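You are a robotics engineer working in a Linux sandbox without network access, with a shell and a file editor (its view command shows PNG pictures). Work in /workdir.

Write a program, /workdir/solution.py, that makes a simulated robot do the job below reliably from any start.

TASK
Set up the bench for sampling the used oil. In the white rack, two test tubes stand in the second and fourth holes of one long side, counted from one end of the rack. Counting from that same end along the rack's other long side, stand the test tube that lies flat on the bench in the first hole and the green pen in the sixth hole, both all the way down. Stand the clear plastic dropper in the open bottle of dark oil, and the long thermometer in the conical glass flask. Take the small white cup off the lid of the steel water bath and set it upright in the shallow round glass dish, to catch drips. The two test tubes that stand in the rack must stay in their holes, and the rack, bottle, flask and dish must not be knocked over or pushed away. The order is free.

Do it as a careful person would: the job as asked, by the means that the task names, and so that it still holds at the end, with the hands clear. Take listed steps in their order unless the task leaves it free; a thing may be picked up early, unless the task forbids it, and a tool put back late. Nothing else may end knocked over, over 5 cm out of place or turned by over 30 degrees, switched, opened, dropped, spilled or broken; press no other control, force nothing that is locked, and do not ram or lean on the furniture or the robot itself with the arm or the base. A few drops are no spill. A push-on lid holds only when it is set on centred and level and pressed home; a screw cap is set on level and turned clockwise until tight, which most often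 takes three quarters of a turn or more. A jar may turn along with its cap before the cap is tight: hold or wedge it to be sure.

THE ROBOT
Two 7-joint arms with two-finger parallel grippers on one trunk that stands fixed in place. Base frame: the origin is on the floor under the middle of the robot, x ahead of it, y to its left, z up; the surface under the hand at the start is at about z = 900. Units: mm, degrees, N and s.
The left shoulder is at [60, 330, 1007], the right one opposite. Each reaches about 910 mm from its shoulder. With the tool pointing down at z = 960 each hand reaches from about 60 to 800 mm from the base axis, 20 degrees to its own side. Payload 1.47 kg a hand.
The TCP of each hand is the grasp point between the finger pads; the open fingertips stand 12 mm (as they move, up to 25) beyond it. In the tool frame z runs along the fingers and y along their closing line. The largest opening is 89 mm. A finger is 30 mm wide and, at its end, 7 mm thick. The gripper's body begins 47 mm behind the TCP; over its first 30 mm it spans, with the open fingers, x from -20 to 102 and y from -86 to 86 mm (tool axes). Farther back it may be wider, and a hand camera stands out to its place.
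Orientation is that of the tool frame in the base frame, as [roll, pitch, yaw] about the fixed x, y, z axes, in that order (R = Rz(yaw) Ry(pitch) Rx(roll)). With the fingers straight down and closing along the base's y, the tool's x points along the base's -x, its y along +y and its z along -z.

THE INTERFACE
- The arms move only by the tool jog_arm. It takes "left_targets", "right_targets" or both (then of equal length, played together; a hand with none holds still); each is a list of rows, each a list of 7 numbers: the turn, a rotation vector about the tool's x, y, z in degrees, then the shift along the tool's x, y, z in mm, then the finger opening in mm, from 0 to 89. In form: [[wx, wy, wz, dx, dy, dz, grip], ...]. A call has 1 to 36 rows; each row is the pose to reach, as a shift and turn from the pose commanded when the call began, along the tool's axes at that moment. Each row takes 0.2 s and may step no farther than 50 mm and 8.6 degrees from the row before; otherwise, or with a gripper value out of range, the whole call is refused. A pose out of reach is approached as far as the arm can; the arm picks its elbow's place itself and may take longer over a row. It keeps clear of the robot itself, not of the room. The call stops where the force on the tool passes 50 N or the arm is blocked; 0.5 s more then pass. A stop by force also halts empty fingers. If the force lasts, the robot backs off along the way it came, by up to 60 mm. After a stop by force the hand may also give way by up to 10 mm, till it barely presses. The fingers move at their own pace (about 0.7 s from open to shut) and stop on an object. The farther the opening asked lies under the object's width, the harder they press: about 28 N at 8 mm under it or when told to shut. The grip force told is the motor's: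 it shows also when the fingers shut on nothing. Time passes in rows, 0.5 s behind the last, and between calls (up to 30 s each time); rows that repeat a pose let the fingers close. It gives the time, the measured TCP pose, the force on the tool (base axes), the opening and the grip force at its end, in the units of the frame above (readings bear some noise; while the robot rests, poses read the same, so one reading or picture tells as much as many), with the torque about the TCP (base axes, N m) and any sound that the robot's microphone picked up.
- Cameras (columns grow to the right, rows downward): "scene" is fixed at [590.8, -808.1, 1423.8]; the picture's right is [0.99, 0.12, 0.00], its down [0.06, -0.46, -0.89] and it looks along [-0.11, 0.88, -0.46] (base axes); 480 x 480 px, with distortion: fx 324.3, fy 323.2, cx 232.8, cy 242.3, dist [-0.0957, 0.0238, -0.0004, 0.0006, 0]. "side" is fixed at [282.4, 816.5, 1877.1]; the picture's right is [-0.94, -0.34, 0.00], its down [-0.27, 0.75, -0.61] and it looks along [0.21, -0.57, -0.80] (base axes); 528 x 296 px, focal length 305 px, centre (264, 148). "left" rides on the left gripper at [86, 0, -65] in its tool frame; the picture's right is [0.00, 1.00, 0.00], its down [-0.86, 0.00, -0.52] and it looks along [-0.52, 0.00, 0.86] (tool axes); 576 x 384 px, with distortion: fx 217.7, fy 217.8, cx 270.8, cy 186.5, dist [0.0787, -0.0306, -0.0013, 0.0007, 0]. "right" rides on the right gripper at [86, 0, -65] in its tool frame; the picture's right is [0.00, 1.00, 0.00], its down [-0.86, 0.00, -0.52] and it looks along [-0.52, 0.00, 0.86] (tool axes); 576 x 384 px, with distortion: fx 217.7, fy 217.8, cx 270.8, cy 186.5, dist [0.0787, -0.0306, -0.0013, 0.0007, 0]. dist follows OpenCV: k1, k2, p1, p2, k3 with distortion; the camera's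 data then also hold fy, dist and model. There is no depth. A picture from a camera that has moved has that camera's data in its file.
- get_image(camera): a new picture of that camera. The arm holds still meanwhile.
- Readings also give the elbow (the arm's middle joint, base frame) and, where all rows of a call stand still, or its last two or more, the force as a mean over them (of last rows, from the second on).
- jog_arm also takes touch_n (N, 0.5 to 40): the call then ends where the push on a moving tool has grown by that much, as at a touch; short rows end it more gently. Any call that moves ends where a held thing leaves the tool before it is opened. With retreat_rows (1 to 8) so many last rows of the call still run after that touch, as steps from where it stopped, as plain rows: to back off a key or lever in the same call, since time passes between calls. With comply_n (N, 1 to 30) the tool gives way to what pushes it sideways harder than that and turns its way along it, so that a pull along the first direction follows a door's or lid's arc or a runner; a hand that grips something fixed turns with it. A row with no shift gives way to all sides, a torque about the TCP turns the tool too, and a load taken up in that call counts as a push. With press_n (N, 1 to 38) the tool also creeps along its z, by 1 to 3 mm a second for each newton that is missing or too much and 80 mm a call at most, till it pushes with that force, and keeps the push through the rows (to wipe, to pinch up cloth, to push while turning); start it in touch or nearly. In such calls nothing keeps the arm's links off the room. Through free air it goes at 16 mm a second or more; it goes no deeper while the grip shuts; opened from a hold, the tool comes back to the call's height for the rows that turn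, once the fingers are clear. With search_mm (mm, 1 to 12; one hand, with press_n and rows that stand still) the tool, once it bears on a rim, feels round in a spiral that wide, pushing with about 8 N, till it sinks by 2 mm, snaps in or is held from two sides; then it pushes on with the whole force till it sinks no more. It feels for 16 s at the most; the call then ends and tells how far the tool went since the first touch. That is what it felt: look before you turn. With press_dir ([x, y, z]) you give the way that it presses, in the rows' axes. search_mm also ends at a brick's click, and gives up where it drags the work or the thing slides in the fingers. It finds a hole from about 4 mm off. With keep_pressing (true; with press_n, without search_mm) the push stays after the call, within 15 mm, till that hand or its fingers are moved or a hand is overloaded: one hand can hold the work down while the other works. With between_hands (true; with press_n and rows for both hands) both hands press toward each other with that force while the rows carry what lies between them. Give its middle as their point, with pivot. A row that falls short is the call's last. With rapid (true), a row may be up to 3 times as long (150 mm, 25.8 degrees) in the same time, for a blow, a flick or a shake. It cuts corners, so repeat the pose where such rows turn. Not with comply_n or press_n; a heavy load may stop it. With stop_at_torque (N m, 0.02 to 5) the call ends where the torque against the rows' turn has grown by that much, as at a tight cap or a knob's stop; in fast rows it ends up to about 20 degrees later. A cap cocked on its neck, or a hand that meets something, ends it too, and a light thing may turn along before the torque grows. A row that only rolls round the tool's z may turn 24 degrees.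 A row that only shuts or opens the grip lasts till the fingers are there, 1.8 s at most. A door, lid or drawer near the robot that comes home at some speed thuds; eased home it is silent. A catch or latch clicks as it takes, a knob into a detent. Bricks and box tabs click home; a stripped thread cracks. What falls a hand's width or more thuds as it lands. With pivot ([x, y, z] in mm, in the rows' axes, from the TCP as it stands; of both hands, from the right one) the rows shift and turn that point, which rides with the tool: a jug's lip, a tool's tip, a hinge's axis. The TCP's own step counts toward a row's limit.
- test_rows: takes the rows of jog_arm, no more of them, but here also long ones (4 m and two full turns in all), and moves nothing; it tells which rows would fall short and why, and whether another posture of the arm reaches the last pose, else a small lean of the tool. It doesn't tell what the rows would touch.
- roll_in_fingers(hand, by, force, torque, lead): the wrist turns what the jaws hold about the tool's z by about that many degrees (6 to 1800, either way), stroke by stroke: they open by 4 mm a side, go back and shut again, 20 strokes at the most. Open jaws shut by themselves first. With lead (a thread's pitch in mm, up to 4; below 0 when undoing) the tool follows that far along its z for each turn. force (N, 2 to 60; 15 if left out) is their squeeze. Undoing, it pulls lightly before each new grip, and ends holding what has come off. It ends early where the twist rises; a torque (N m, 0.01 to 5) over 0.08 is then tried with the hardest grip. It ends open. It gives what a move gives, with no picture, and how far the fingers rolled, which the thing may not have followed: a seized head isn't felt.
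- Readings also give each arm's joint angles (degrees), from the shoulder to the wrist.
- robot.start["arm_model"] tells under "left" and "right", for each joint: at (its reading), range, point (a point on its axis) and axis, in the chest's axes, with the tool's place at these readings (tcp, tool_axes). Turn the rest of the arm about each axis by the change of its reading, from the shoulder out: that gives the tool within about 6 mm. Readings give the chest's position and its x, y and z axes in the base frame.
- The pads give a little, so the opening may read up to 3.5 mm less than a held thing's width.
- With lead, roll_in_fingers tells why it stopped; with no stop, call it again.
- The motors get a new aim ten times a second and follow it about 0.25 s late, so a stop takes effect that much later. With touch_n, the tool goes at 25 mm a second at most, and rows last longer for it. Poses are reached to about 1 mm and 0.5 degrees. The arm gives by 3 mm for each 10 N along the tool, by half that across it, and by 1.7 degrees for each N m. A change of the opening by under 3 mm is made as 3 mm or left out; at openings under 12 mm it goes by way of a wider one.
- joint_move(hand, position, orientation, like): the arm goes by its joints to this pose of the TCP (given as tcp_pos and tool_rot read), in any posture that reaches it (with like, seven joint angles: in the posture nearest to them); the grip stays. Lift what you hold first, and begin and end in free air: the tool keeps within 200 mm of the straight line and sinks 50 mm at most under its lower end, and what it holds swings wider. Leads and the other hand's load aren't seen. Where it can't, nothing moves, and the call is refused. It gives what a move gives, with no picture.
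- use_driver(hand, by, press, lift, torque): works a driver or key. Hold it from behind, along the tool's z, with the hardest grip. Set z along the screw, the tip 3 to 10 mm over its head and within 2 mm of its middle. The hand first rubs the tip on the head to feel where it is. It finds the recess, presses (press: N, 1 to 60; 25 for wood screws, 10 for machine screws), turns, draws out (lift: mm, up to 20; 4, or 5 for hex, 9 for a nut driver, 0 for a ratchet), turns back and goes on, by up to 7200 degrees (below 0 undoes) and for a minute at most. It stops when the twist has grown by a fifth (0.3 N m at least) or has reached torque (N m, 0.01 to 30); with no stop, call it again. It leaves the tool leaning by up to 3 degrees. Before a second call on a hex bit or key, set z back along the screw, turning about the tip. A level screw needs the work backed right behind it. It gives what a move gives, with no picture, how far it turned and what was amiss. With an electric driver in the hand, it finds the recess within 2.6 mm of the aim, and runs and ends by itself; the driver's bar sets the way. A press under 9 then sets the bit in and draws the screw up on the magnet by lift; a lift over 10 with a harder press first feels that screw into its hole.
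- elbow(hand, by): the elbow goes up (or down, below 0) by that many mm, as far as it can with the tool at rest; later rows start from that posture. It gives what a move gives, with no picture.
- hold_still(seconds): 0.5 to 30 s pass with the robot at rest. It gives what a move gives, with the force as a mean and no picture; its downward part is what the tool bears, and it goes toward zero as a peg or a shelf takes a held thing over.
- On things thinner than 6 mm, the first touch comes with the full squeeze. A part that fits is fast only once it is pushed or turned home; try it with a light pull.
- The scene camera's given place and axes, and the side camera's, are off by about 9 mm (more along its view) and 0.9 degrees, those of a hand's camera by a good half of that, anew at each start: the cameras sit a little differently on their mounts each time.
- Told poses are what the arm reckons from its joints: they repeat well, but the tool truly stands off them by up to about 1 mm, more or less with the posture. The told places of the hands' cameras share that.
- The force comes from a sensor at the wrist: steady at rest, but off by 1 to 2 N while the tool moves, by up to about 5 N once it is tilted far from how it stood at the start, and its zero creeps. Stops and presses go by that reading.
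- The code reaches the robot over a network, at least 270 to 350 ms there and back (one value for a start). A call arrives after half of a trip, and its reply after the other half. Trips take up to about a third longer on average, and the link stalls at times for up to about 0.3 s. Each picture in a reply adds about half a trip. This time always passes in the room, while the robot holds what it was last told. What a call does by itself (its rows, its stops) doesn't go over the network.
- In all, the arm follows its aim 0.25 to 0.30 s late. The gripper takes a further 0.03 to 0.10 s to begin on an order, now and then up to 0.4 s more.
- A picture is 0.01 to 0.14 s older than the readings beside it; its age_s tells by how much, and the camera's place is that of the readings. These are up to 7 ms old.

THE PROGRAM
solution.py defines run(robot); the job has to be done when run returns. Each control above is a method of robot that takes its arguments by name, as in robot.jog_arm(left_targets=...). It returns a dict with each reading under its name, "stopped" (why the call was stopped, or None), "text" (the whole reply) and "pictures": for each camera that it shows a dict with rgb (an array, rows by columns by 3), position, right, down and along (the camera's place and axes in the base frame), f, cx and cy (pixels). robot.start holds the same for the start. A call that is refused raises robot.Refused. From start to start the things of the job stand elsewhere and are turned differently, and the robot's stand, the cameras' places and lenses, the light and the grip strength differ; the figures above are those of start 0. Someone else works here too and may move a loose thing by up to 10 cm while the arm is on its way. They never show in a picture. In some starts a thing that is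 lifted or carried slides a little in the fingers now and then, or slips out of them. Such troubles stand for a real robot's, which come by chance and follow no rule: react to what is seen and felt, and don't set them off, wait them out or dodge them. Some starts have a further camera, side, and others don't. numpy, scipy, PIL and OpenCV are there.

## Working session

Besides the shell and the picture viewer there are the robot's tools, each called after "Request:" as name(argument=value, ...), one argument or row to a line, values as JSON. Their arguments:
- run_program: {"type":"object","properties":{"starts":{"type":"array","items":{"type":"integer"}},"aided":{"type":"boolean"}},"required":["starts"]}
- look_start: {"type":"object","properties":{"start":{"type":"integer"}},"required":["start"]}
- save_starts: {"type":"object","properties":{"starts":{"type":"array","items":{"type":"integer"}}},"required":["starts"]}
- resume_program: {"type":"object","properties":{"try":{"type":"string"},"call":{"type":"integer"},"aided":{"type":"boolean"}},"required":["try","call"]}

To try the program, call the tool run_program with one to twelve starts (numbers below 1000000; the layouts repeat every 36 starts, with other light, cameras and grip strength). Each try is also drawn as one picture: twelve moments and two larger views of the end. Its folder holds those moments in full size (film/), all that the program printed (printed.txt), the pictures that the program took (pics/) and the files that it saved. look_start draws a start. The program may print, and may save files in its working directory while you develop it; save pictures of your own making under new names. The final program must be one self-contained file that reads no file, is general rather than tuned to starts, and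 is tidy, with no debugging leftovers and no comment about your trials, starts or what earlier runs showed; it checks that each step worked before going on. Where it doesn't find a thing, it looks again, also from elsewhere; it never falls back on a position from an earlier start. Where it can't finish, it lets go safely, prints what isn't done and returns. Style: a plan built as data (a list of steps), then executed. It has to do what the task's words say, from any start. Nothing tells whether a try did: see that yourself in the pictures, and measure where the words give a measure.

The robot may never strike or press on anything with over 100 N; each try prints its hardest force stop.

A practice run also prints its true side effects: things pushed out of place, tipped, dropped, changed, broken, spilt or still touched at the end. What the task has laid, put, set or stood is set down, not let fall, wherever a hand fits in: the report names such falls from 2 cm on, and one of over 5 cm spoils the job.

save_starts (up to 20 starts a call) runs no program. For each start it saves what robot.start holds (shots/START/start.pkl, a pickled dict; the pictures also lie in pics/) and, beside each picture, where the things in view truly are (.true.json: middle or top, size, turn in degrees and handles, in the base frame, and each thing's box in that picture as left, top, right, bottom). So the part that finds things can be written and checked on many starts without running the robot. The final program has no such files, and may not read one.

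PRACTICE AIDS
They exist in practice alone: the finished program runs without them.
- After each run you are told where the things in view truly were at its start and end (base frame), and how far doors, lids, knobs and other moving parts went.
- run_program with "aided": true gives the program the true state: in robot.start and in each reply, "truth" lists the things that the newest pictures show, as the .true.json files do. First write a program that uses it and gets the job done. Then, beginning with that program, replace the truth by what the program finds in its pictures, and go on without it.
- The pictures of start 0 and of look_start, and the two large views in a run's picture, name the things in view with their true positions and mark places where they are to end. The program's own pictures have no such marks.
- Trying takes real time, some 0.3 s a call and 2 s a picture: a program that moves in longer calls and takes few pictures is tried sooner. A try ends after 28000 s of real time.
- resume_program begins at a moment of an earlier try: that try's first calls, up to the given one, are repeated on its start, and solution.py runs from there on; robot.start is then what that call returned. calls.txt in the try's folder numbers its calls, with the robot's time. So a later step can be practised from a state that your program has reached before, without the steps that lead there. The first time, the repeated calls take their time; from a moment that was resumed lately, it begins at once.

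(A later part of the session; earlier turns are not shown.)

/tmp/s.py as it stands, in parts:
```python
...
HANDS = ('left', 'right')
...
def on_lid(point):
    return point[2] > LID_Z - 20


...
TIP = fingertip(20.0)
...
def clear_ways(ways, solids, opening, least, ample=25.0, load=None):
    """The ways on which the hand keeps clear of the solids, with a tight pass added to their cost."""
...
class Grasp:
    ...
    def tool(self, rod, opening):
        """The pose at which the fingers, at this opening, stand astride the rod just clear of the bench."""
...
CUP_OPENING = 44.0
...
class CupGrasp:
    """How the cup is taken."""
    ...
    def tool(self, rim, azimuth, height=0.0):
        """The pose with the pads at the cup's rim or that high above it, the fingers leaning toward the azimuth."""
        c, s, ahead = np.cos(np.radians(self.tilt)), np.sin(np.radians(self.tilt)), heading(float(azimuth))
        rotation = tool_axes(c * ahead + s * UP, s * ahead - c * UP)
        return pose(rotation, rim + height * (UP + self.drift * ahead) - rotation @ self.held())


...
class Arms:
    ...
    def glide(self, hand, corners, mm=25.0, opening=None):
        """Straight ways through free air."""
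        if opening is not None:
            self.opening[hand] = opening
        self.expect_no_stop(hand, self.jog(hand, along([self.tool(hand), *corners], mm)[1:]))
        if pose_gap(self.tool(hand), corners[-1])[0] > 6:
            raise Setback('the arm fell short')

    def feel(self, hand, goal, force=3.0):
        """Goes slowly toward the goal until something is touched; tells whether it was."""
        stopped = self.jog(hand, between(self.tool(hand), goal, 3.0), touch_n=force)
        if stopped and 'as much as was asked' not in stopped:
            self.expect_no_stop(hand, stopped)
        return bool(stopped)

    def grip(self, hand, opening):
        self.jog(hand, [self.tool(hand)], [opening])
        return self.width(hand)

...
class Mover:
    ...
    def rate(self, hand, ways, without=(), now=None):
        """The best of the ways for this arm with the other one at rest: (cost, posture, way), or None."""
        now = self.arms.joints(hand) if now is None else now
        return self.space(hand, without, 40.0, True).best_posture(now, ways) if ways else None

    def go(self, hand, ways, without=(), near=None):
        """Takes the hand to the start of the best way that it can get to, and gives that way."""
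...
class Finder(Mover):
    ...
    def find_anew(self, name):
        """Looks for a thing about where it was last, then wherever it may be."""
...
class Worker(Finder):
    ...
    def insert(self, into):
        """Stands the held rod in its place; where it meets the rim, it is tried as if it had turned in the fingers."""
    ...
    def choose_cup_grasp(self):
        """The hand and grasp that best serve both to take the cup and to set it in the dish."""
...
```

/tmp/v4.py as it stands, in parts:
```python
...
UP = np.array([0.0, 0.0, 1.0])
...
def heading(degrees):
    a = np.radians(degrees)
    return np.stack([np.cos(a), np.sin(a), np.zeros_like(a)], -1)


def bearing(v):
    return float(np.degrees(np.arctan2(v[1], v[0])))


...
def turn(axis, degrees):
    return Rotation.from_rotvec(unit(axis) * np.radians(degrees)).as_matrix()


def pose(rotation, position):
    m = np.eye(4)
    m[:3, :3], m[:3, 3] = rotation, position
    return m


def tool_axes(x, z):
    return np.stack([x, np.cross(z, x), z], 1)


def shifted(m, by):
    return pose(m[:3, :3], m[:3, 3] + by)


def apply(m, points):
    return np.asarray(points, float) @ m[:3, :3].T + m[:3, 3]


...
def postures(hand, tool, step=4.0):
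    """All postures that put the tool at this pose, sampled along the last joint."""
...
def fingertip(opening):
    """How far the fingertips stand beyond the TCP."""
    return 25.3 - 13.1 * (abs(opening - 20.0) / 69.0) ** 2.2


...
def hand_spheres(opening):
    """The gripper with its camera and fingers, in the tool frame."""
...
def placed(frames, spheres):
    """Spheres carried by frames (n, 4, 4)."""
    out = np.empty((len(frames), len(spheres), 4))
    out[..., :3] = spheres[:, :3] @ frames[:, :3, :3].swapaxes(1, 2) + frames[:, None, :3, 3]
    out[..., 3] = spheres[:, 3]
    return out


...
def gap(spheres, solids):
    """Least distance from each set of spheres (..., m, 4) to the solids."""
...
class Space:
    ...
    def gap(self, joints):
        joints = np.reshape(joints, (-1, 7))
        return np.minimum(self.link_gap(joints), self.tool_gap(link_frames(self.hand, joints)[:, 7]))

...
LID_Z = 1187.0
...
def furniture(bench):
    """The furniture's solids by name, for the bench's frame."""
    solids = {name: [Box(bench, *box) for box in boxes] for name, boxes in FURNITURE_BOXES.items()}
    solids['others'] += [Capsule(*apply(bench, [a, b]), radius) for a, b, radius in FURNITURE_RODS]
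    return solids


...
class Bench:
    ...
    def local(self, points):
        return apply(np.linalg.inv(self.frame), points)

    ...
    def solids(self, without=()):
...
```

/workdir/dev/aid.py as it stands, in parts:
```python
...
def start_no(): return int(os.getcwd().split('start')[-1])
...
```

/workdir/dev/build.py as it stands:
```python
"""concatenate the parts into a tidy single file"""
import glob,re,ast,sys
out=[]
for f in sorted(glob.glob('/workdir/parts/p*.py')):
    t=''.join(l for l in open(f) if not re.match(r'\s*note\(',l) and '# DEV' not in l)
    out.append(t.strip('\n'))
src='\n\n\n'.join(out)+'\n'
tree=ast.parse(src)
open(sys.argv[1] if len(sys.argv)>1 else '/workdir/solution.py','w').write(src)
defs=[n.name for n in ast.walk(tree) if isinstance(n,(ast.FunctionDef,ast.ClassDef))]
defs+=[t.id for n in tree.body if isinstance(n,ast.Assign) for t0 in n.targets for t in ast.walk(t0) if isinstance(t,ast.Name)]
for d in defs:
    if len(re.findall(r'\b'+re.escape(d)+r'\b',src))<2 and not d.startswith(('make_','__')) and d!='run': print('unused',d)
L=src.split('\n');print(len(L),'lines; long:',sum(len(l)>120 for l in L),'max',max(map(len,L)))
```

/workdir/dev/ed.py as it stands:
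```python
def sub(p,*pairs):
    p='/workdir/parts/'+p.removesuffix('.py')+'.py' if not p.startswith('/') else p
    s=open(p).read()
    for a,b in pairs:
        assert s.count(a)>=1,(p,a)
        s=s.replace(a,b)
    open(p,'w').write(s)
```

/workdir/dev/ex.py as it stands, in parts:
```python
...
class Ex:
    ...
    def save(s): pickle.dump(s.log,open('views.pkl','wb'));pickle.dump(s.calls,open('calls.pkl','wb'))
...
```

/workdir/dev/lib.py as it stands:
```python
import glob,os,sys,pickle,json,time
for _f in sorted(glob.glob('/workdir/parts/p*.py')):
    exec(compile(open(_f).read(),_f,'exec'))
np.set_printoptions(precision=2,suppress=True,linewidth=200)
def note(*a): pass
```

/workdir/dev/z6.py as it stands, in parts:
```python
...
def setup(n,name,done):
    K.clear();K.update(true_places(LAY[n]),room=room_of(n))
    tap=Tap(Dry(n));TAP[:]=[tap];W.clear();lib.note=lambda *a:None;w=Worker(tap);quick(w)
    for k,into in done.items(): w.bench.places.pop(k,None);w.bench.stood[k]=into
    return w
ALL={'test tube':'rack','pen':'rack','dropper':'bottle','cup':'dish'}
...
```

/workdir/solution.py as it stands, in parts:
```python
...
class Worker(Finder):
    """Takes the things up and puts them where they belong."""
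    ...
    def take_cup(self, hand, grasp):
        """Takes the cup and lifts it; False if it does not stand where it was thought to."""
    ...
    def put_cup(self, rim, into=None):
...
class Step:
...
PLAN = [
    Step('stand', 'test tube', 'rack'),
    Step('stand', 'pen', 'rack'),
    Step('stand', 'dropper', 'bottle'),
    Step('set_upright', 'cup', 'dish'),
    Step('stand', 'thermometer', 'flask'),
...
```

```bash
cd /workdir; ls runs/030_start543 runs/030_start543/film; sed -n 195,260p runs/030_start543/calls.txt | cut -c1-170
```

```text
runs/030_start543:
calls.txt
film
film.png
pics
printed.txt
solution.py

runs/030_start543/film:
00_0s.png
01_22s.png
02_48s.png
03_85s.png
04_107s.png
05_150s.png
06_218s.png
07_272s.png
08_342s.png
09_477s.png
10_592s.png
11_708s.png
195 404.4 s jog_arm
196 407.0 s jog_arm
197 408.8 s joint_move
198 410.5 s joint_move
199 412.2 s joint_move
200 412.6 s get_image
201 414.6 s joint_move
202 416.9 s joint_move
203 418.5 s joint_move
204 420.0 s joint_move
205 421.7 s joint_move
206 423.5 s joint_move
207 425.9 s joint_move
208 426.4 s get_image
209 430.8 s jog_arm
210 432.6 s joint_move
211 434.4 s joint_move
212 434.8 s get_image
213 436.4 s jog_arm
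214 436.8 s get_image
215 438.5 s jog_arm
216 440.3 s joint_move
217 442.0 s joint_move
218 442.5 s get_image
219 451.3 s joint_move
220 451.7 s get_image
221 460.3 s joint_move
222 460.9 s get_image
223 471.1 s joint_move
224 472.6 s joint_move
225 474.9 s joint_move
226 476.6 s joint_move
227 478.2 s joint_move
228 478.7 s get_image
229 483.8 s jog_arm
230 485.8 s joint_move
231 488.2 s joint_move
232 489.9 s joint_move
233 492.2 s joint_move
234 494.5 s joint_move
235 496.1 s joint_move
236 497.5 s joint_move
237 499.4 s joint_move
238 501.2 s joint_move
239 503.1 s joint_move
240 505.0 s joint_move
241 506.7 s joint_move
242 507.1 s get_image
243 509.7 s jog_arm
244 510.1 s get_image
245 511.7 s jog_arm
246 513.6 s jog_arm
247 515.6 s jog_arm
248 518.2 s jog_arm
249 521.1 s joint_move
250 523.0 s joint_move
251 524.9 s joint_move
252 526.7 s joint_move
253 528.5 s joint_move
254 530.5 s hold_still
255 532.4 s jog_arm
256 534.0 s joint_move
257 535.5 s joint_move
258 537.2 s joint_move
259 537.7 s get_image
260 539.9 s joint_move
```

```bash
cd /workdir; ls runs/030_start543/pics | tr '\n' ' '; cat dev/aid.py; python - <<'E'
from PIL import Image
import glob
fs=sorted(glob.glob('/workdir/runs/030_start543/pics/*.png'))
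print(len(fs))
E
```

```text
000_left.json 000_left.png 000_right.json 000_right.png 000_scene.json 000_scene.png 000_side.json 000_side.png 016_left.json 016_left.png 018_left.json 018_left.png 028_right.json 028_right.png 033_right.json 033_right.png 037_right.json 037_right.png 042_right.json 042_right.png 045_right.json 045_right.png 049_right.json 049_right.png 054_right.json 054_right.png 058_right.json 058_right.png 063_right.json 063_right.png 067_right.json 067_right.png 085_left.json 085_left.png 089_left.json 089_left.png 104_right.json 104_right.png 107_right.json 107_right.png 114_right.json 114_right.png 116_right.json 116_right.png 128_right.json 128_right.png 133_right.json 133_right.png 146_right.json 146_right.png 153_right.json 153_right.png 157_right.json 157_right.png 162_right.json 162_right.png 168_right.json 168_right.png 171_right.json 171_right.png 181_right.json 181_right.png 186_right.json 186_right.png 197_right.json 197_right.png 201_right.json 201_right.png 207_right.json 207_right.png 210_right.json 210_right.png 222_right.json 222_right.png 227_right.json 227_right.png 237_right.json 237_right.png 246_left.json 246_left.png 250_left.json 250_left.png 252_left.json 252_left.png 256_left.json 256_left.png 259_left.json 259_left.png 261_left.json 261_left.png 268_left.json 268_left.png 283_right.json 283_right.png 285_right.json 285_right.png 301_right.json 301_right.png 306_right.json 306_right.png 310_right.json 310_right.png 316_right.json 316_right.png 321_right.json 321_right.png 324_right.json 324_right.png 331_left.json 331_left.png 333_left.json 333_left.png 335_left.json 335_left.png 343_right.json 343_right.png 348_right.json 348_right.png 351_right.json 351_right.png 356_right.json 356_right.png 359_right.json 359_right.png 362_right.json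 362_right.png 366_right.json 366_right.png 369_right.json 369_right.png 373_right.json 373_right.png from truthy import *
import lib,traceback
class Tap:
    """records calls and pictures"""
    def __init__(s,robot):
        s.robot=robot;s.start=robot.start;s.Refused=robot.Refused;s.calls=[];s.truth=robot.start.get('truth');s.n=0;s.time=0
    def __getattr__(s,n):
        def f(**k):
            t=time.time();h=W and W[0].hold;drop=False
            if h and h.name in DROP and n in('jog_arm','joint_move') and 'touch_n' not in k:
                DROP[h.name]-=1
                if DROP[h.name]<=0:
                    del DROP[h.name];drop=True;key=h.hand+'_targets'
                    if key in k: k[key]=k[key][:int(RNG.integers(1,len(k[key])+1))]
            try:
                r=getattr(s.robot,n)(**k)
                if drop:
                    z=r[h.hand+'_tcp_pos'];wd=r[h.hand+'_gripper_width']
                    s.robot.jog_arm(**{h.hand+'_targets':[[0,0,0,0,0,0,wd+22]]*4});r=s.robot.jog_arm(**{h.hand+'_targets':[[0,0,0,0,0,0,0]]*6})
                    r['stopped']='the held thing left the tool';lib.note('LETFALL',h.name,str(z),str([(t['centre'],t.get('yaw'),t.get('tilt')) for t in r.get('truth',[]) if NAMES.get(t['name'],t['name'])==h.name and (h.name!='test tube' or abs(t['centre'][2]-979)>1)]))
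            except s.robot.Refused as e: s.calls.append((n,k,{'refused':str(e)},None,0));lib.note('refused',n,str(e)[:40]);raise
            s.truth=r.get('truth',s.truth);s.n+=1;s.time=r.get('time',s.time)
            s.calls.append((n,k,{a:b for a,b in r.items() if a not in('pictures','truth')},r.get('truth'),time.time()-t))
            if r.get('stopped') and 'as was asked' not in r['stopped']: lib.note('STOP',r['stopped'][:160])
            return r
        return f
def start_no(): return int(os.getcwd().split('start')[-1])
LOG=[];NOTES=[];TAP=[];DROP={};RNG=np.random.default_rng(start_no() if 'start' in os.getcwd() else 0)
_view=Arms.view
def view(self,camera,picture):
    v=_view(self,camera,picture);tap=TAP[0]
    LOG.append(dict(picture=picture,hand=v.hand,tool=v.tool,opening=v.opening,load=v.load,truth=tap.truth,call=tap.n,joints={h:self.joints(h) for h in HANDS},hold=bool(W) and W[0].hold and dict(name=W[0].hold.name,grasp=W[0].hold.grasp,rod=W[0].hold.rod),tag=' '.join(f.name for f in traceback.extract_stack()[-7:-2])));return v
Arms.view=view
W=[];_init=Worker.__init__
def init(s,r): _init(s,r);W.append(s)
Worker.__init__=init
def fmt(name,x):
    T=true_places(TAP[0].truth or LAY[start_no()%36]) if name else {}
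    if isinstance(x,Rack):
        t=true_places(LAY[start_no()%36])['rack'];return 'e%.1f'%max(np.linalg.norm(x.hole(k,False)-t.hole(k,False)) for k in(1,6))
    if isinstance(x,Rod):
        if name not in T: return 'e?'
        b=T[name];d=middle_of(name,x)-middle_of(name,b);return 'e%.0f,%.1f,%.0fd'%(d@b.axis,d@np.cross(UP,b.axis),wrap(bearing(x.axis)-bearing(b.axis)))
    if isinstance(x,np.ndarray): return 'e%.1f'%np.linalg.norm((x-T[name])[:2]) if name in T else 'e?'
    if isinstance(x,Grasp): return 'g%.0f p%.0f%s%s'%(x.grip,x.pitch,' cf'*x.camera_at_foot,' r%.0f'%x.roll if x.roll else '')
    if isinstance(x,CupGrasp): return '%d%s'%(x.tilt,{15:'',5:'c',0:'e'}[x.from_edge])
    if isinstance(x,float): return '%.2f'%x if abs(x)<1 else '%.1f'%x
    return str(x)
def note(*a):
    name=next((x for x in a if isinstance(x,str) and x in SURE),None)
    NOTES.append('%d v%d t%.0f '%(TAP[0].n,len(LOG)-1,TAP[0].time)+' '.join(fmt(name,x) for x in a))
    open('notes.txt','w').write('\n'.join(NOTES)+'\n')
    if a[0]=='SETBACK' and not isinstance(a[2],Trouble): print(''.join(traceback.format_exception(a[2]))[-700:])
    if a[0] in('SETBACK','missed','LETFALL') and 'left the tool' not in NOTES[-1] or a[0]=='STOP' and 'left the tool' not in NOTES[-1]: print(NOTES[-1][:130])
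lib.note=note
class loud(suppress):
    def __exit__(s,t,v,tb):
        if t and not issubclass(t,Trouble): print(''.join(traceback.format_exception(v))[-700:])
        return super().__exit__(t,v,tb)
lib.suppress=loud
def run(robot):
    tap=Tap(robot);TAP[:]=[tap];W.clear();LOG.clear();NOTES.clear();t0=time.time()
    try: lib.run(tap)
    finally:
        pickle.dump(LOG,open('views.pkl','wb'));pickle.dump(tap.calls,open('calls.pkl','wb'))
        if W: pickle.dump({h:W[0].arms.mounts[h].change for h in HANDS},open('mounts.pkl','wb'))
        print('real',round(time.time()-t0),'in calls',round(sum(c[4] for c in tap.calls)))
66
```

```bash
cd /workdir; python - <<'E'
from PIL import Image
d='/workdir/runs/030_start543/pics/'
fs=['250_left','252_left','256_left','259_left','261_left','268_left']
im=Image.new('RGB',(576*3,384*2))
for i,f in enumerate(fs): im.paste(Image.open(d+f+'.png'),(576*(i%3),384*(i//3)))
im.save('dev/a.png')
E
```

```text
(no output)
```

View /workdir/dev/a.png

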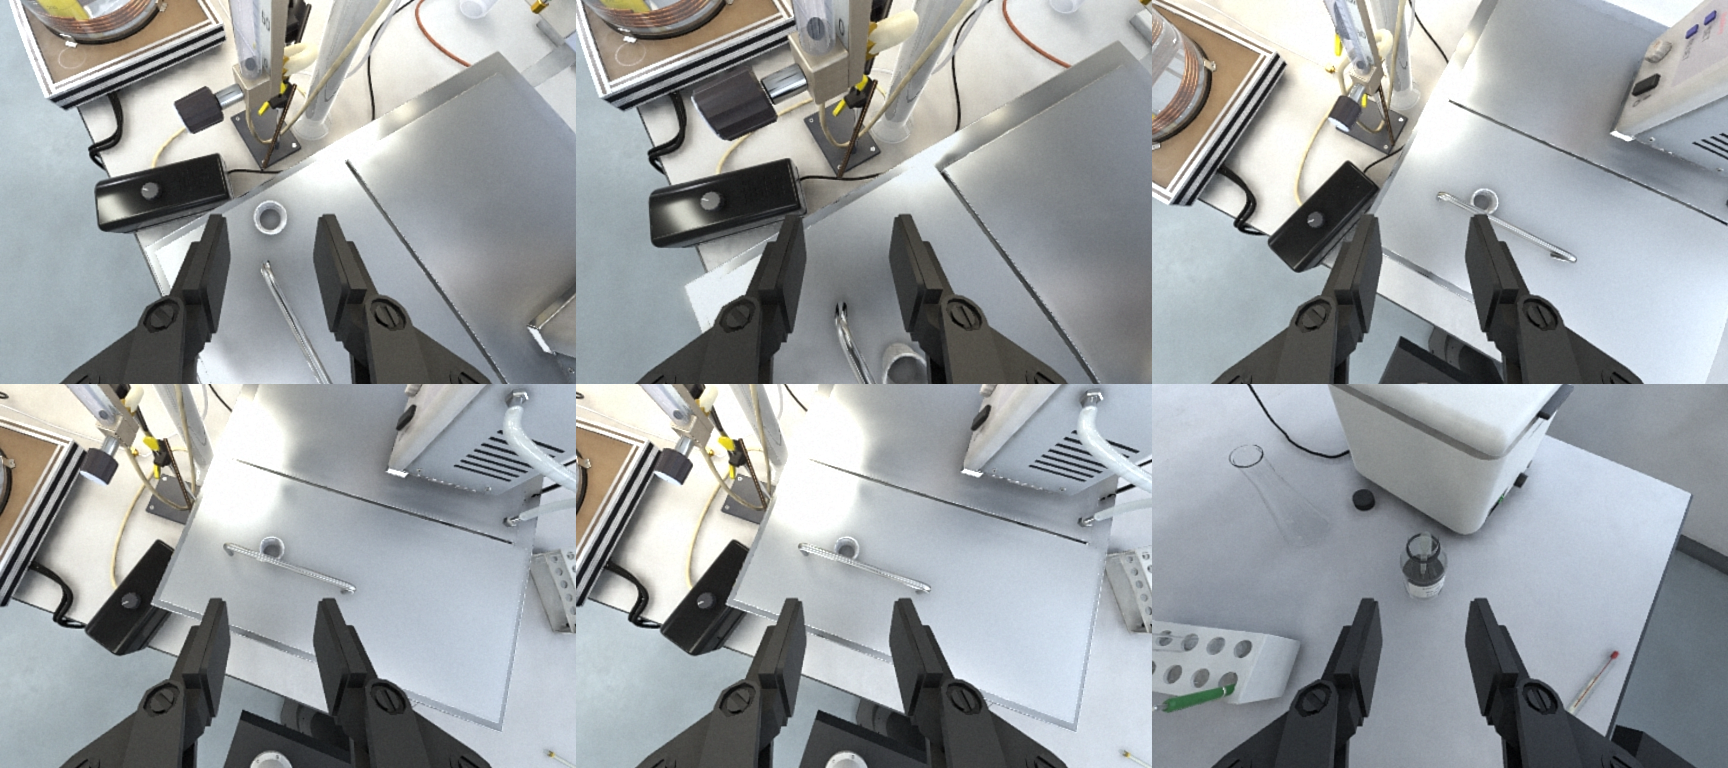

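```bash
cd /workdir; cat parts/p4_calib.py | head -70; sed -n 80,135p parts/p3_view.py; cat parts/p1_kin.py | head -70
```

```text
# ---------------------------------------------------------------- the rack, and the hand cameras' true places

RACK_SIZE = (192.0, 68.0)
HOLE_LEVEL = 973.5  # the middle of the top plate
HOLE_RADIUS = 9.5
HOLES = np.array([[30.0 * (k - 2.5), side * 16.0, 0.0] for side in (-1, 1) for k in range(6)])


def finger_outline():
    """Points on the outline of the open fingers, with tangents and outward directions (tool frame)."""
    inner, outer, tip = 44.35, 51.0, 12.2
    edges = (((14.3, inner + 1.5, tip), (14.3, outer - 1.5, tip), (0, 0, 1), 4),
             ((12, inner, tip), (-12, inner, tip), (0, -1, 0.5), 12),
             ((-15, inner, tip - 5), (-15, inner, tip - 36), (0, -1, 0), 14),
             ((15, outer, tip - 3), (15, outer, tip - 20), (0, 1, 0), 10))
    rows = [(p * flip, unit(np.subtract(b, a)) * flip, np.array(out) * flip)
            for flip in (np.array([1, 1, 1]), np.array([1, -1, 1])) for a, b, out, n in edges
            for p in np.linspace(a, b, n)]
    return [np.array(column) for column in zip(*rows)]


def fit_mount_to_fingers(view):
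    """Finds the camera's shift on its mount from how the open fingers show in a picture."""
    points, tangents, outward = finger_outline()
    mount, best = view.mount, np.zeros(3)
    for span, step, pixels in (((14, 14, 28), 2.0, 3.0), ((3, 3, 5), 0.7, 1.5)):
        shifts = np.stack(np.meshgrid(*[np.arange(-s, s + 0.1, step) for s in span]), -1).reshape(-1, 3) + best
        camera = mount.matrix(np.zeros(6))
        normal = Trace(view, points, tangents, outward, 2, 'edge', camera).normal
        at = view.project(points - (shifts @ camera[:3, :3].T)[:, None], camera)
        bright, dark = view.read('light', at + pixels * normal), view.read('light', at - pixels * normal)
        best = shifts[np.clip(bright - dark, -0.3, 0.7).mean(1).argmax()]
    mount.change = np.r_[best, 0, 0, 0]
    mount.fingers = Trace(view, points, tangents, outward, 3, 'edge', mount.matrix())
    refit_mounts([mount])


def refit_mounts(mounts):
    """Fits the mounts to the fingers' outlines and to all sightings of the rack's holes.

    Gives the rack's frame for each run of sightings."""
    outline = finger_outline()[0]
    runs = {}
    for mount in mounts:
        for run, frame, _, _, _ in mount.sightings:
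            runs.setdefault(run, frame)

    def frames(x):
        moves = x[7 * len(mounts):].reshape(-1, 3)
        return {run: frame @ pose(turn(UP, m[2]), [m[0], m[1], 0]) for (run, frame), m in zip(runs.items(), moves)}

    def hole_misses(x):
        racks = frames(x)
        return [((view.project(apply(racks[run], HOLES), view.tool @ mount.matrix(x[7 * k:7 * k + 6])) - pixels)
                 * good[:, None]).ravel()
                for k, mount in enumerate(mounts) for run, _, view, pixels, good in mount.sightings]

    def misses(x):
        out = hole_misses(x)
        for k, mount in enumerate(mounts):
            change, spread = x[7 * k:7 * k + 6], x[7 * k + 6]
            weight = 0.4 * np.clip(mount.fingers.strength / 8, 0, 1)
            out += [(mount.fingers.misses(outline, mount.matrix(change)) + spread) * weight,
                    change / [30, 30, 30, 1, 1, 1] * (0.5 if mount.sightings else 3.0), [spread * 0.3]]
        return np.concatenate(out)

    start = np.concatenate([np.r_[mount.change, 0] for mount in mounts] + [np.zeros(3 * len(runs))])
    x = least_squares(misses, start, loss='soft_l1', f_scale=0.4, diff_step=None, x_scale='jac').x
    for k, mount in enumerate(mounts):
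        mount.change = x[7 * k:7 * k + 6]

    def make_warm(self):
        return self.layer('colour') @ np.float32([1, 0, -1])

    def make_grey(self):
        return self.rgb.astype(np.float32) @ np.float32([0.3, 0.5, 0.2])

    def make_burnt(self):
        """One where the picture is burnt out to white, with nothing dark close by."""
        dimmest = cv2.blur(self.rgb.min(2), (3, 3))
        return np.float32((cv2.medianBlur(dimmest, 21) > 251) & (cv2.erode(dimmest, np.ones((19, 19))) > 215))

    def make_clear(self):
        """One where the picture shows the room; zero on the hand's own gripper, in burnt-out parts and at the border."""
        clear = np.zeros(self.rgb.shape[:2], np.uint8)
        clear[2:-2, 2:-2] = 1 - self.layer('burnt')[2:-2, 2:-2]
        if self.hand is not None:
            half, tip = self.opening / 2, fingertip(self.opening)
            boxes = [((-25, -55, -150), (25, 55, -45))]
            for side in (-1, 1):
                boxes += [((-16, side * (half - 1), tip + 1), (16, side * (half + 8), tip - 60)),
                          ((-16, side * half, tip - 12), (16, side * (half + 16), tip - 60)),
                          ((-18, side * (half + 2), tip - 42), (18, side * (half + 30), -60)),
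                          ((-10, side * (half + 10), -32), (10, side * (63 + 0.55 * half), -60))]
            if self.load is not None:
                boxes += [(bead[:3] - bead[3], bead[:3] + bead[3]) for bead in self.load]
            slack = 1.0
            for a, b in boxes:
                low, high = np.minimum(a, b) - slack, np.maximum(a, b) + slack
                solid = np.stack(np.meshgrid(*np.linspace(low, high, 7).T), -1).reshape(-1, 3)
                pixels = self.project(solid, self.mount.matrix())
                pixels = pixels[pixels[:, 0] > -900]
                if len(pixels) > 2:
                    cv2.fillConvexPoly(clear, cv2.convexHull(pixels.astype(np.int32)), 0)
        return clear.astype(np.float32)

    def read(self, name, pixels):
        """A layer's values at pixels (..., 2)."""
        shape = pixels.shape[:-1]
        flat = pixels.reshape(-1, 2).astype(np.float32)
        padded = np.zeros((-(-len(flat) // 1024) * 1024, 2), np.float32)
        padded[:len(flat)] = flat
        border = cv2.BORDER_CONSTANT if name == 'clear' else cv2.BORDER_REPLICATE
        values = cv2.remap(self.layer(name), padded.reshape(-1, 1024, 2), None, cv2.INTER_LINEAR, borderMode=border)
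        return values.reshape(-1, *values.shape[2:])[:len(flat)].reshape(shape + values.shape[2:])

    def sees(self, points):
        return self.read('clear', self.project(np.asarray(points, float))) > 0.99

    def is_dazzled(self, point):
        return self.read('burnt', self.project(point + 30 * circle(8)[0])).mean() > 0.4

    def grain(self, points):
        """How many mm a pixel spans at these points."""
        return np.linalg.norm(points - self.eye, axis=-1) / self.focal[0]

# ---------------------------------------------------------------- geometry and kinematics

UP = np.array([0.0, 0.0, 1.0])
HANDS = ('left', 'right')
OTHER = {'left': 'right', 'right': 'left'}
SHOULDER = {'left': np.array([60.0, 330.0, 1007.0]), 'right': np.array([60.0, -330.0, 1007.0])}
LINKS = ((0, 0, 0), (-90, 0, 0), (90, 0, 293), (90, 52.5, 0), (90, 77.5, 342.5), (90, 0, 0), (-90, 76, 97))
FLANGE_TO_TCP = 149.8
JOINT_SIGN = {'left': np.array([-1, 1, -1, -1, -1, 1, -1.0]), 'right': np.array([1, 1, 1, -1, 1, 1, 1.0])}
JOINT_ZERO = np.array([0, 0, 0, 180, 0, 0, 0.0])
JOINT_LOW = np.array([-175, -116, -175, 24, -175, -95, -175.0])
JOINT_HIGH = np.array([175, 118, 175, 165, 175, 178, 175.0])


def unit(v):
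    v = np.asarray(v, float)
    return v / np.maximum(np.linalg.norm(v, axis=-1, keepdims=True), 1e-12)


def heading(degrees):
    a = np.radians(degrees)
    return np.stack([np.cos(a), np.sin(a), np.zeros_like(a)], -1)


def bearing(v):
    return float(np.degrees(np.arctan2(v[1], v[0])))


def wrap(degrees):
    return (np.asarray(degrees) + 180.0) % 360.0 - 180.0


def turn(axis, degrees):
    return Rotation.from_rotvec(unit(axis) * np.radians(degrees)).as_matrix()


def pose(rotation, position):
    m = np.eye(4)
    m[:3, :3], m[:3, 3] = rotation, position
    return m


def tool_axes(x, z):
    return np.stack([x, np.cross(z, x), z], 1)


def shifted(m, by):
    return pose(m[:3, :3], m[:3, 3] + by)


def apply(m, points):
    return np.asarray(points, float) @ m[:3, :3].T + m[:3, 3]


def pose_gap(a, b):
    """Distance and angle between two poses."""
    angle = Rotation.from_matrix(a[:3, :3].T @ b[:3, :3]).magnitude()
    return float(np.linalg.norm(a[:3, 3] - b[:3, 3])), float(np.degrees(angle))


def link_matrix(index, theta):
    alpha, a, d = LINKS[index]
    ca, sa = np.cos(np.radians(alpha)), np.sin(np.radians(alpha))
    c, s = np.cos(theta), np.sin(theta)
    m = np.zeros(np.shape(theta) + (4, 4))
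    m[..., 0, 0], m[..., 0, 1], m[..., 0, 3] = c, -s, a
    m[..., 1, 0], m[..., 1, 1], m[..., 1, 2], m[..., 1, 3] = s * ca, c * ca, -sa, -sa * d
    m[..., 2, 0], m[..., 2, 1], m[..., 2, 2], m[..., 2, 3] = s * sa, c * sa, ca, ca * d
    m[..., 3, 3] = 1.0
    return m
```

```bash
cd /workdir; cat > dev/k11.py <<'E'
# how far closed fingers get under the handle
from z6 import *
n=3
w=setup(n,'cup',{k:ALL[k] for k in list(ALL)[:3]});b=w.bench;yaw=bearing(b.frame[:3,0]);print(b.frame[:3,3],yaw)
S=hand_spheres(0.);TIP0=fingertip(0.);print(TIP0)
others=b.solids(('cup','bath'));bath=b.furniture['bath']
for roll in (90,-90,60,-60,45,30,0):
  for tilt in (40,45,50,55,60,65,70,75):
    c,s=np.cos(np.radians(tilt)),np.sin(np.radians(tilt));ahead=heading(float(yaw))
    R=tool_axes(c*ahead+s*UP,s*ahead-c*UP)@turn([0,0,1],roll)
    T=pose(R,apply(b.frame,[520,600,1250])-TIP0*R[:,2])
    sp=placed(T[None],S)[0];fin=S[:,2]>-30
    T=shifted(T,UP*(LID_Z+1.5-(sp[fin,2]-sp[fin,3]).min()))
    g=gap(placed(T[None],S[~fin]),bath)[0]
    d=0
    while gap(placed(shifted(T,ahead*(d+1))[None],S),others)[0]>0 and d<80:d+=1
    T=shifted(T,ahead*d);sp=placed(T[None],S)[0];L=b.local(sp[:,:3]);low=L[:,2]<1208
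    print(roll,tilt,'body gap %.0f'%g,'front x %.0f'%(L[low,0]+sp[low,3]).max(),'postures',len(postures('left',T)))
E
cd dev; python k11.py
```

```text
[   0. -100.    0.] 0.0
24.440849422220317
90 40 body gap 19 front x 551 postures 112
90 45 body gap 14 front x 553 postures 126
90 50 body gap 9 front x 555 postures 131
90 55 body gap 4 front x 558 postures 132
90 60 body gap 1 front x 559 postures 135
90 65 body gap -3 front x 561 postures 139
90 70 body gap -8 front x 562 postures 163
90 75 body gap -12 front x 561 postures 184
-90 40 body gap 19 front x 551 postures 112
-90 45 body gap 14 front x 553 postures 126
-90 50 body gap 9 front x 555 postures 131
-90 55 body gap 4 front x 558 postures 132
-90 60 body gap 1 front x 559 postures 135
-90 65 body gap -3 front x 561 postures 139
-90 70 body gap -8 front x 562 postures 155
-90 75 body gap -12 front x 561 postures 183
60 40 body gap 25 front x 549 postures 115
60 45 body gap 20 front x 549 postures 123
60 50 body gap 15 front x 549 postures 131
60 55 body gap 10 front x 551 postures 137
60 60 body gap 5 front x 551 postures 139
60 65 body gap 0 front x 552 postures 144
60 70 body gap -3 front x 551 postures 162
60 75 body gap -6 front x 551 postures 185
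-60 40 body gap 25 front x 549 postures 113
-60 45 body gap 20 front x 549 postures 119
-60 50 body gap 15 front x 549 postures 127
-60 55 body gap 10 front x 551 postures 133
-60 60 body gap 5 front x 551 postures 135
-60 65 body gap 0 front x 552 postures 140
-60 70 body gap -3 front x 551 postures 158
-60 75 body gap -6 front x 551 postures 181
45 40 body gap 30 front x 548 postures 115
45 45 body gap 25 front x 549 postures 125
45 50 body gap 20 front x 546 postures 129
45 55 body gap 15 front x 548 postures 137
45 60 body gap 10 front x 548 postures 143
45 65 body gap 5 front x 550 postures 141
45 70 body gap -0 front x 550 postures 156
45 75 body gap -5 front x 552 postures 180
30 40 body gap 33 front x 549 postures 117
30 45 body gap 30 front x 548 postures 123
30 50 body gap 26 front x 548 postures 126
30 55 body gap 21 front x 547 postures 128
30 60 body gap 17 front x 548 postures 137
30 65 body gap 12 front x 548 postures 135
30 70 body gap 6 front x 550 postures 149
30 75 body gap 1 front x 546 postures 177
0 40 body gap 37 front x 553 postures 111
0 45 body gap 35 front x 548 postures 119
0 50 body gap 32 front x 548 postures 124
0 55 body gap 29 front x 549 postures 135
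0 60 body gap 26 front x 550 postures 138
0 65 body gap 22 front x 551 postures 140
0 70 body gap 19 front x 552 postures 153
0 75 body gap 15 front x 554 postures 181
```

```bash
cd /workdir; cp -r parts dev/bak/ctx12_a; cat > /tmp/e.py <<'E'
import sys; sys.path.insert(0,'/workdir/dev')
from ed import sub
sub('p3_view',('''"""One where the picture shows the room; zero on the hand's own gripper, in burnt-out parts and at the border."""''',
 '''"""One where the picture shows the room; zero on the hand's own gripper, where burnt out, and at the border."""'''))
sub('p5_things',("LID_Z = 1187.0\n","LID_Z = 1187.0\nHANDLE_X, HANDLE_GATE = 547.0, (522.0, 629.0)  # the bar, and the stretch of y where fingers pass between its posts\n"))
sub('p6_ways',('''def view_pose(mount''','''def push_ways(bench, rim):
    """For a cup under the lid's handle, ways down before it; with each, the pose to which shut fingers can push it."""
    x, y, _ = bench.local(rim)
    gate, ahead, ways = np.clip(y, *HANDLE_GATE), bench.frame[:3, 0], []
    if on_lid(rim) and abs(x - HANDLE_X) < 24 and abs(y - gate) < 24:
        for tilt, roll in product((50, 44), (-90, 90)):
            rotation = CupGrasp(tilt).tool(rim, bearing(ahead))[:3, :3] @ turn(UP, roll)
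            start, end = (pose(rotation, apply(bench.frame, [tips, gate, LID_Z + 7.5]) - TIP * rotation[:, 2])
                          for tips in (min(x, HANDLE_X) - 30, HANDLE_X + 8))
            ways.append((50 - tilt, [shifted(start, 50 * UP - 20 * ahead), start], end))
    return clear_ways(ways, bench.solids(('cup', 'bath')), 0.0, 3.0, 15.0)


def view_pose(mount'''))
sub('p93_work',('''    def set_upright(self, name, into):
        """Takes the cup and sets it in the dish; one that is hard to reach is first brought nearer on the lid."""
        bench, shifted_already = self.bench, False
        for _ in range(6):
            _, hand, grasp = self.choose_cup_grasp()
            note('cup', hand, grasp)
            if hand is None:
                break
''','''    def push_cup_out(self):
        """Pushes a cup from under the lid's handle, where no grasp gets at it; False if it stands elsewhere."""
        arms, ways = self.arms, push_ways(self.bench, self.bench.places['cup'])
        hand = next((hand for hand in HANDS if self.rate(hand, ways, ('cup',))), None)
        if hand is None:
            return False
        arms.grip(hand, 0.0)
        _, (away, start), end = self.go(hand, ways)
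        arms.glide(hand, [start], 15.0)
        touched = arms.feel(hand, end)  # DEV
        note('pushed', touched, self.bench.local(apply(arms.tool(hand), [0, 0, TIP])).round(1).tolist())
        arms.feel(hand, end)  # TIDY
        arms.glide(hand, [start, away], 15.0)
        arms.grip(hand, CUP_OPENING)
        self.find_anew('cup')
        return True

    def set_upright(self, name, into):
        """Takes the cup and sets it in the dish; one that is hard to reach is first brought nearer on the lid."""
        bench, shifted_already = self.bench, False
        for round_number in range(6):
            _, hand, grasp = self.choose_cup_grasp()
            note('cup', hand, grasp)
            if hand is None:
                if round_number < 3 and self.push_cup_out():
                    continue
                break
'''))
sub('p93_work',("        arms.feel(hand, end)  # TIDY\n",""),("        touched = arms.feel(hand, end)  # DEV\n","        arms.feel(hand, end)\n"),("note('pushed', touched, ","note('pushed', "))
E
python /tmp/e.py; python dev/build.py /tmp/s.py; cat dev/lib.py | head -20
cat > dev/k12.py <<'E'
from z6 import *
for n in eval(sys.argv[1]):
    w=setup(n,'cup',{k:ALL[k] for k in list(ALL)[:3]});b=w.bench;print('layout',n,b.frame[:2,3].round(),round(bearing(b.frame[:3,0])),end=' ')
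    for x,y in ((535,600),(547,630),(547,560),(561,645),(561,600)):
        b.places['cup']=apply(b.frame,[x,y,1208.]);ways=push_ways(b,b.places['cup']);r=w.rate('left',ways,('cup',))
        print(len(ways),r and (round(r[0]),r[2][0]),end=' | ')
    print(flush=True)
E
cd dev; python k12.py "[0,1,2,3,4,5,6,7,8,9,10,12,13,14,15,20,21,30]"
```

```text
2473 lines; long: 0 max 120
import glob,os,sys,pickle,json,time
for _f in sorted(glob.glob('/workdir/parts/p*.py')):
    exec(compile(open(_f).read(),_f,'exec'))
np.set_printoptions(precision=2,suppress=True,linewidth=200)
def note(*a): pass
layout 0 [0. 0.] 0 4 (8, 0.0) | 4 (8, 0.0) | 4 (9, 0.0) | 4 (8, 0.0) | 4 (8, 0.0) | 
layout 1 [  0. -50.] 0 4 (8, 0.0) | 4 (8, 0.0) | 4 (8, 0.0) | 4 (8, 0.0) | 4 (8, 0.0) | 
layout 2 [ 50. -50.] 0 4 (7, 0.0) | 4 (6, 0.0) | 4 (7, 0.0) | 4 (6, 0.0) | 4 (7, 0.0) | 
layout 3 [   0. -100.] 0 4 (9, 0.0) | 4 (9, 0.0) | 4 (9, 0.0) | 4 (9, 0.0) | 4 (9, 0.0) | 
layout 4 [   0. -100.] 0 4 (11, 0.0) | 4 (11, 0.0) | 4 (11, 0.0) | 4 (11, 0.0) | 4 (11, 0.0) | 
layout 5 [   0. -100.] 0 4 (11, 0.0) | 4 (10, 0.0) | 4 (11, 0.0) | 4 (10, 0.0) | 4 (11, 0.0) | 
layout 6 [50.  0.] 0 4 (7, 0.0) | 4 (6, 0.0) | 4 (7, 0.0) | 4 (6, 0.0) | 4 (7, 0.0) | 
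layout 7 [ 99. -50.] 0 4 (7, 0.0) | 4 (6, 0.0) | 4 (7, 0.0) | 4 (6, 0.0) | 4 (7, 0.0) | 
layout 8 [ 50. -50.] 0 4 (8, 0.0) | 4 (7, 0.0) | 4 (8, 0.0) | 4 (7, 0.0) | 4 (8, 0.0) | 
layout 9 [ -1. -50.] 0 4 (10, 0.0) | 4 (9, 0.0) | 4 (10, 0.0) | 4 (9, 0.0) | 4 (9, 0.0) | 
layout 10 [ 50. -50.] 0 4 (8, 0.0) | 4 (8, 0.0) | 4 (8, 0.0) | 4 (8, 0.0) | 4 (8, 0.0) | 
layout 12 [ 50. -50.] 0 4 (7, 0.0) | 4 (7, 0.0) | 4 (7, 0.0) | 4 (7, 0.0) | 4 (7, 0.0) | 
layout 13 [50.  0.] 0 4 (7, 0.0) | 4 (6, 0.0) | 4 (7, 0.0) | 4 (6, 0.0) | 4 (6, 0.0) | 
layout 14 [  49. -100.] 0 4 (8, 0.0) | 4 (7, 0.0) | 4 (8, 0.0) | 4 (7, 0.0) | 4 (7, 0.0) | 
layout 15 [141. -71.] 45 4 (20, 0.0) | 4 (20, 0.0) | 4 (20, 0.0) | 4 (20, 0.0) | 4 (20, 0.0) | 
layout 20 [-100.  100.] 0 4 (8, 0.0) | 4 (7, 0.0) | 4 (8, 0.0) | 4 (7, 0.0) | 4 (7, 0.0) | 
layout 21 [  49. -350.] 0 4 (5, 0.0) | 4 (5, 0.0) | 4 (5, 0.0) | 4 (5, 0.0) | 4 (5, 0.0) | 
layout 30 [100. -50.] 0 4 (6, 0.0) | 4 (6, 0.0) | 4 (6, 0.0) | 4 (6, 0.0) | 4 (6, 0.0) | 
```

```bash
cd /workdir; cat > dev/stub_push.txt <<'E'
import sys
sys.path.insert(0,'/workdir/dev')
import aid, lib, numpy as np
from aid import run
UNDER={468:(536,600),469:(547,615),470:(556,585),471:(542,560),472:(560,625),473:(551,540)}[aid.start_no()]
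def hide(s,name,into):
    b=s.bench;a=s.arms
    rim=lib.apply(b.frame,[505,UNDER[1],1208])
    for _ in range(3):
        _,hand,grasp=s.choose_cup_grasp()
        if hand and s.take_cup(hand,grasp): break
    s.put_cup(rim);s.find_anew('cup');print('set at',b.local(b.places['cup']).round())
    y=b.local(b.places['cup'])[1];ahead=b.frame[:3,0]
    w=lib.push_ways(b,lib.apply(b.frame,[547,y,1208]))
    w=[(c,[lib.shifted(p,-45*ahead) for p in cs],e) for c,cs,e in w]
    a.grip('left',0.);_,(away,start),end=s.go('left',w);a.glide('left',[start],15.)
    a.feel('left',lib.shifted(end,(UNDER[0]-14-555)*ahead));a.glide('left',[start,away],15.);a.grip('left',44.)
    s.find_anew('cup');print('now at',b.local(b.places['cup']).round())
    _p=s.push_cup_out
    def p():
        r=_p();print('push',r,lib.np.round(b.local(b.places['cup'])),aid.NOTES[-3:]);return r
    s.push_cup_out=p
    s.set_upright(name,into)
lib.Worker.hide=hide;lib.PLAN[:]=[lib.Step('hide','cup','dish')];lib.TRIES=1;lib.ROUNDS=1
E
cp dev/stub_push.txt solution.py
```

```text
(no output)
```

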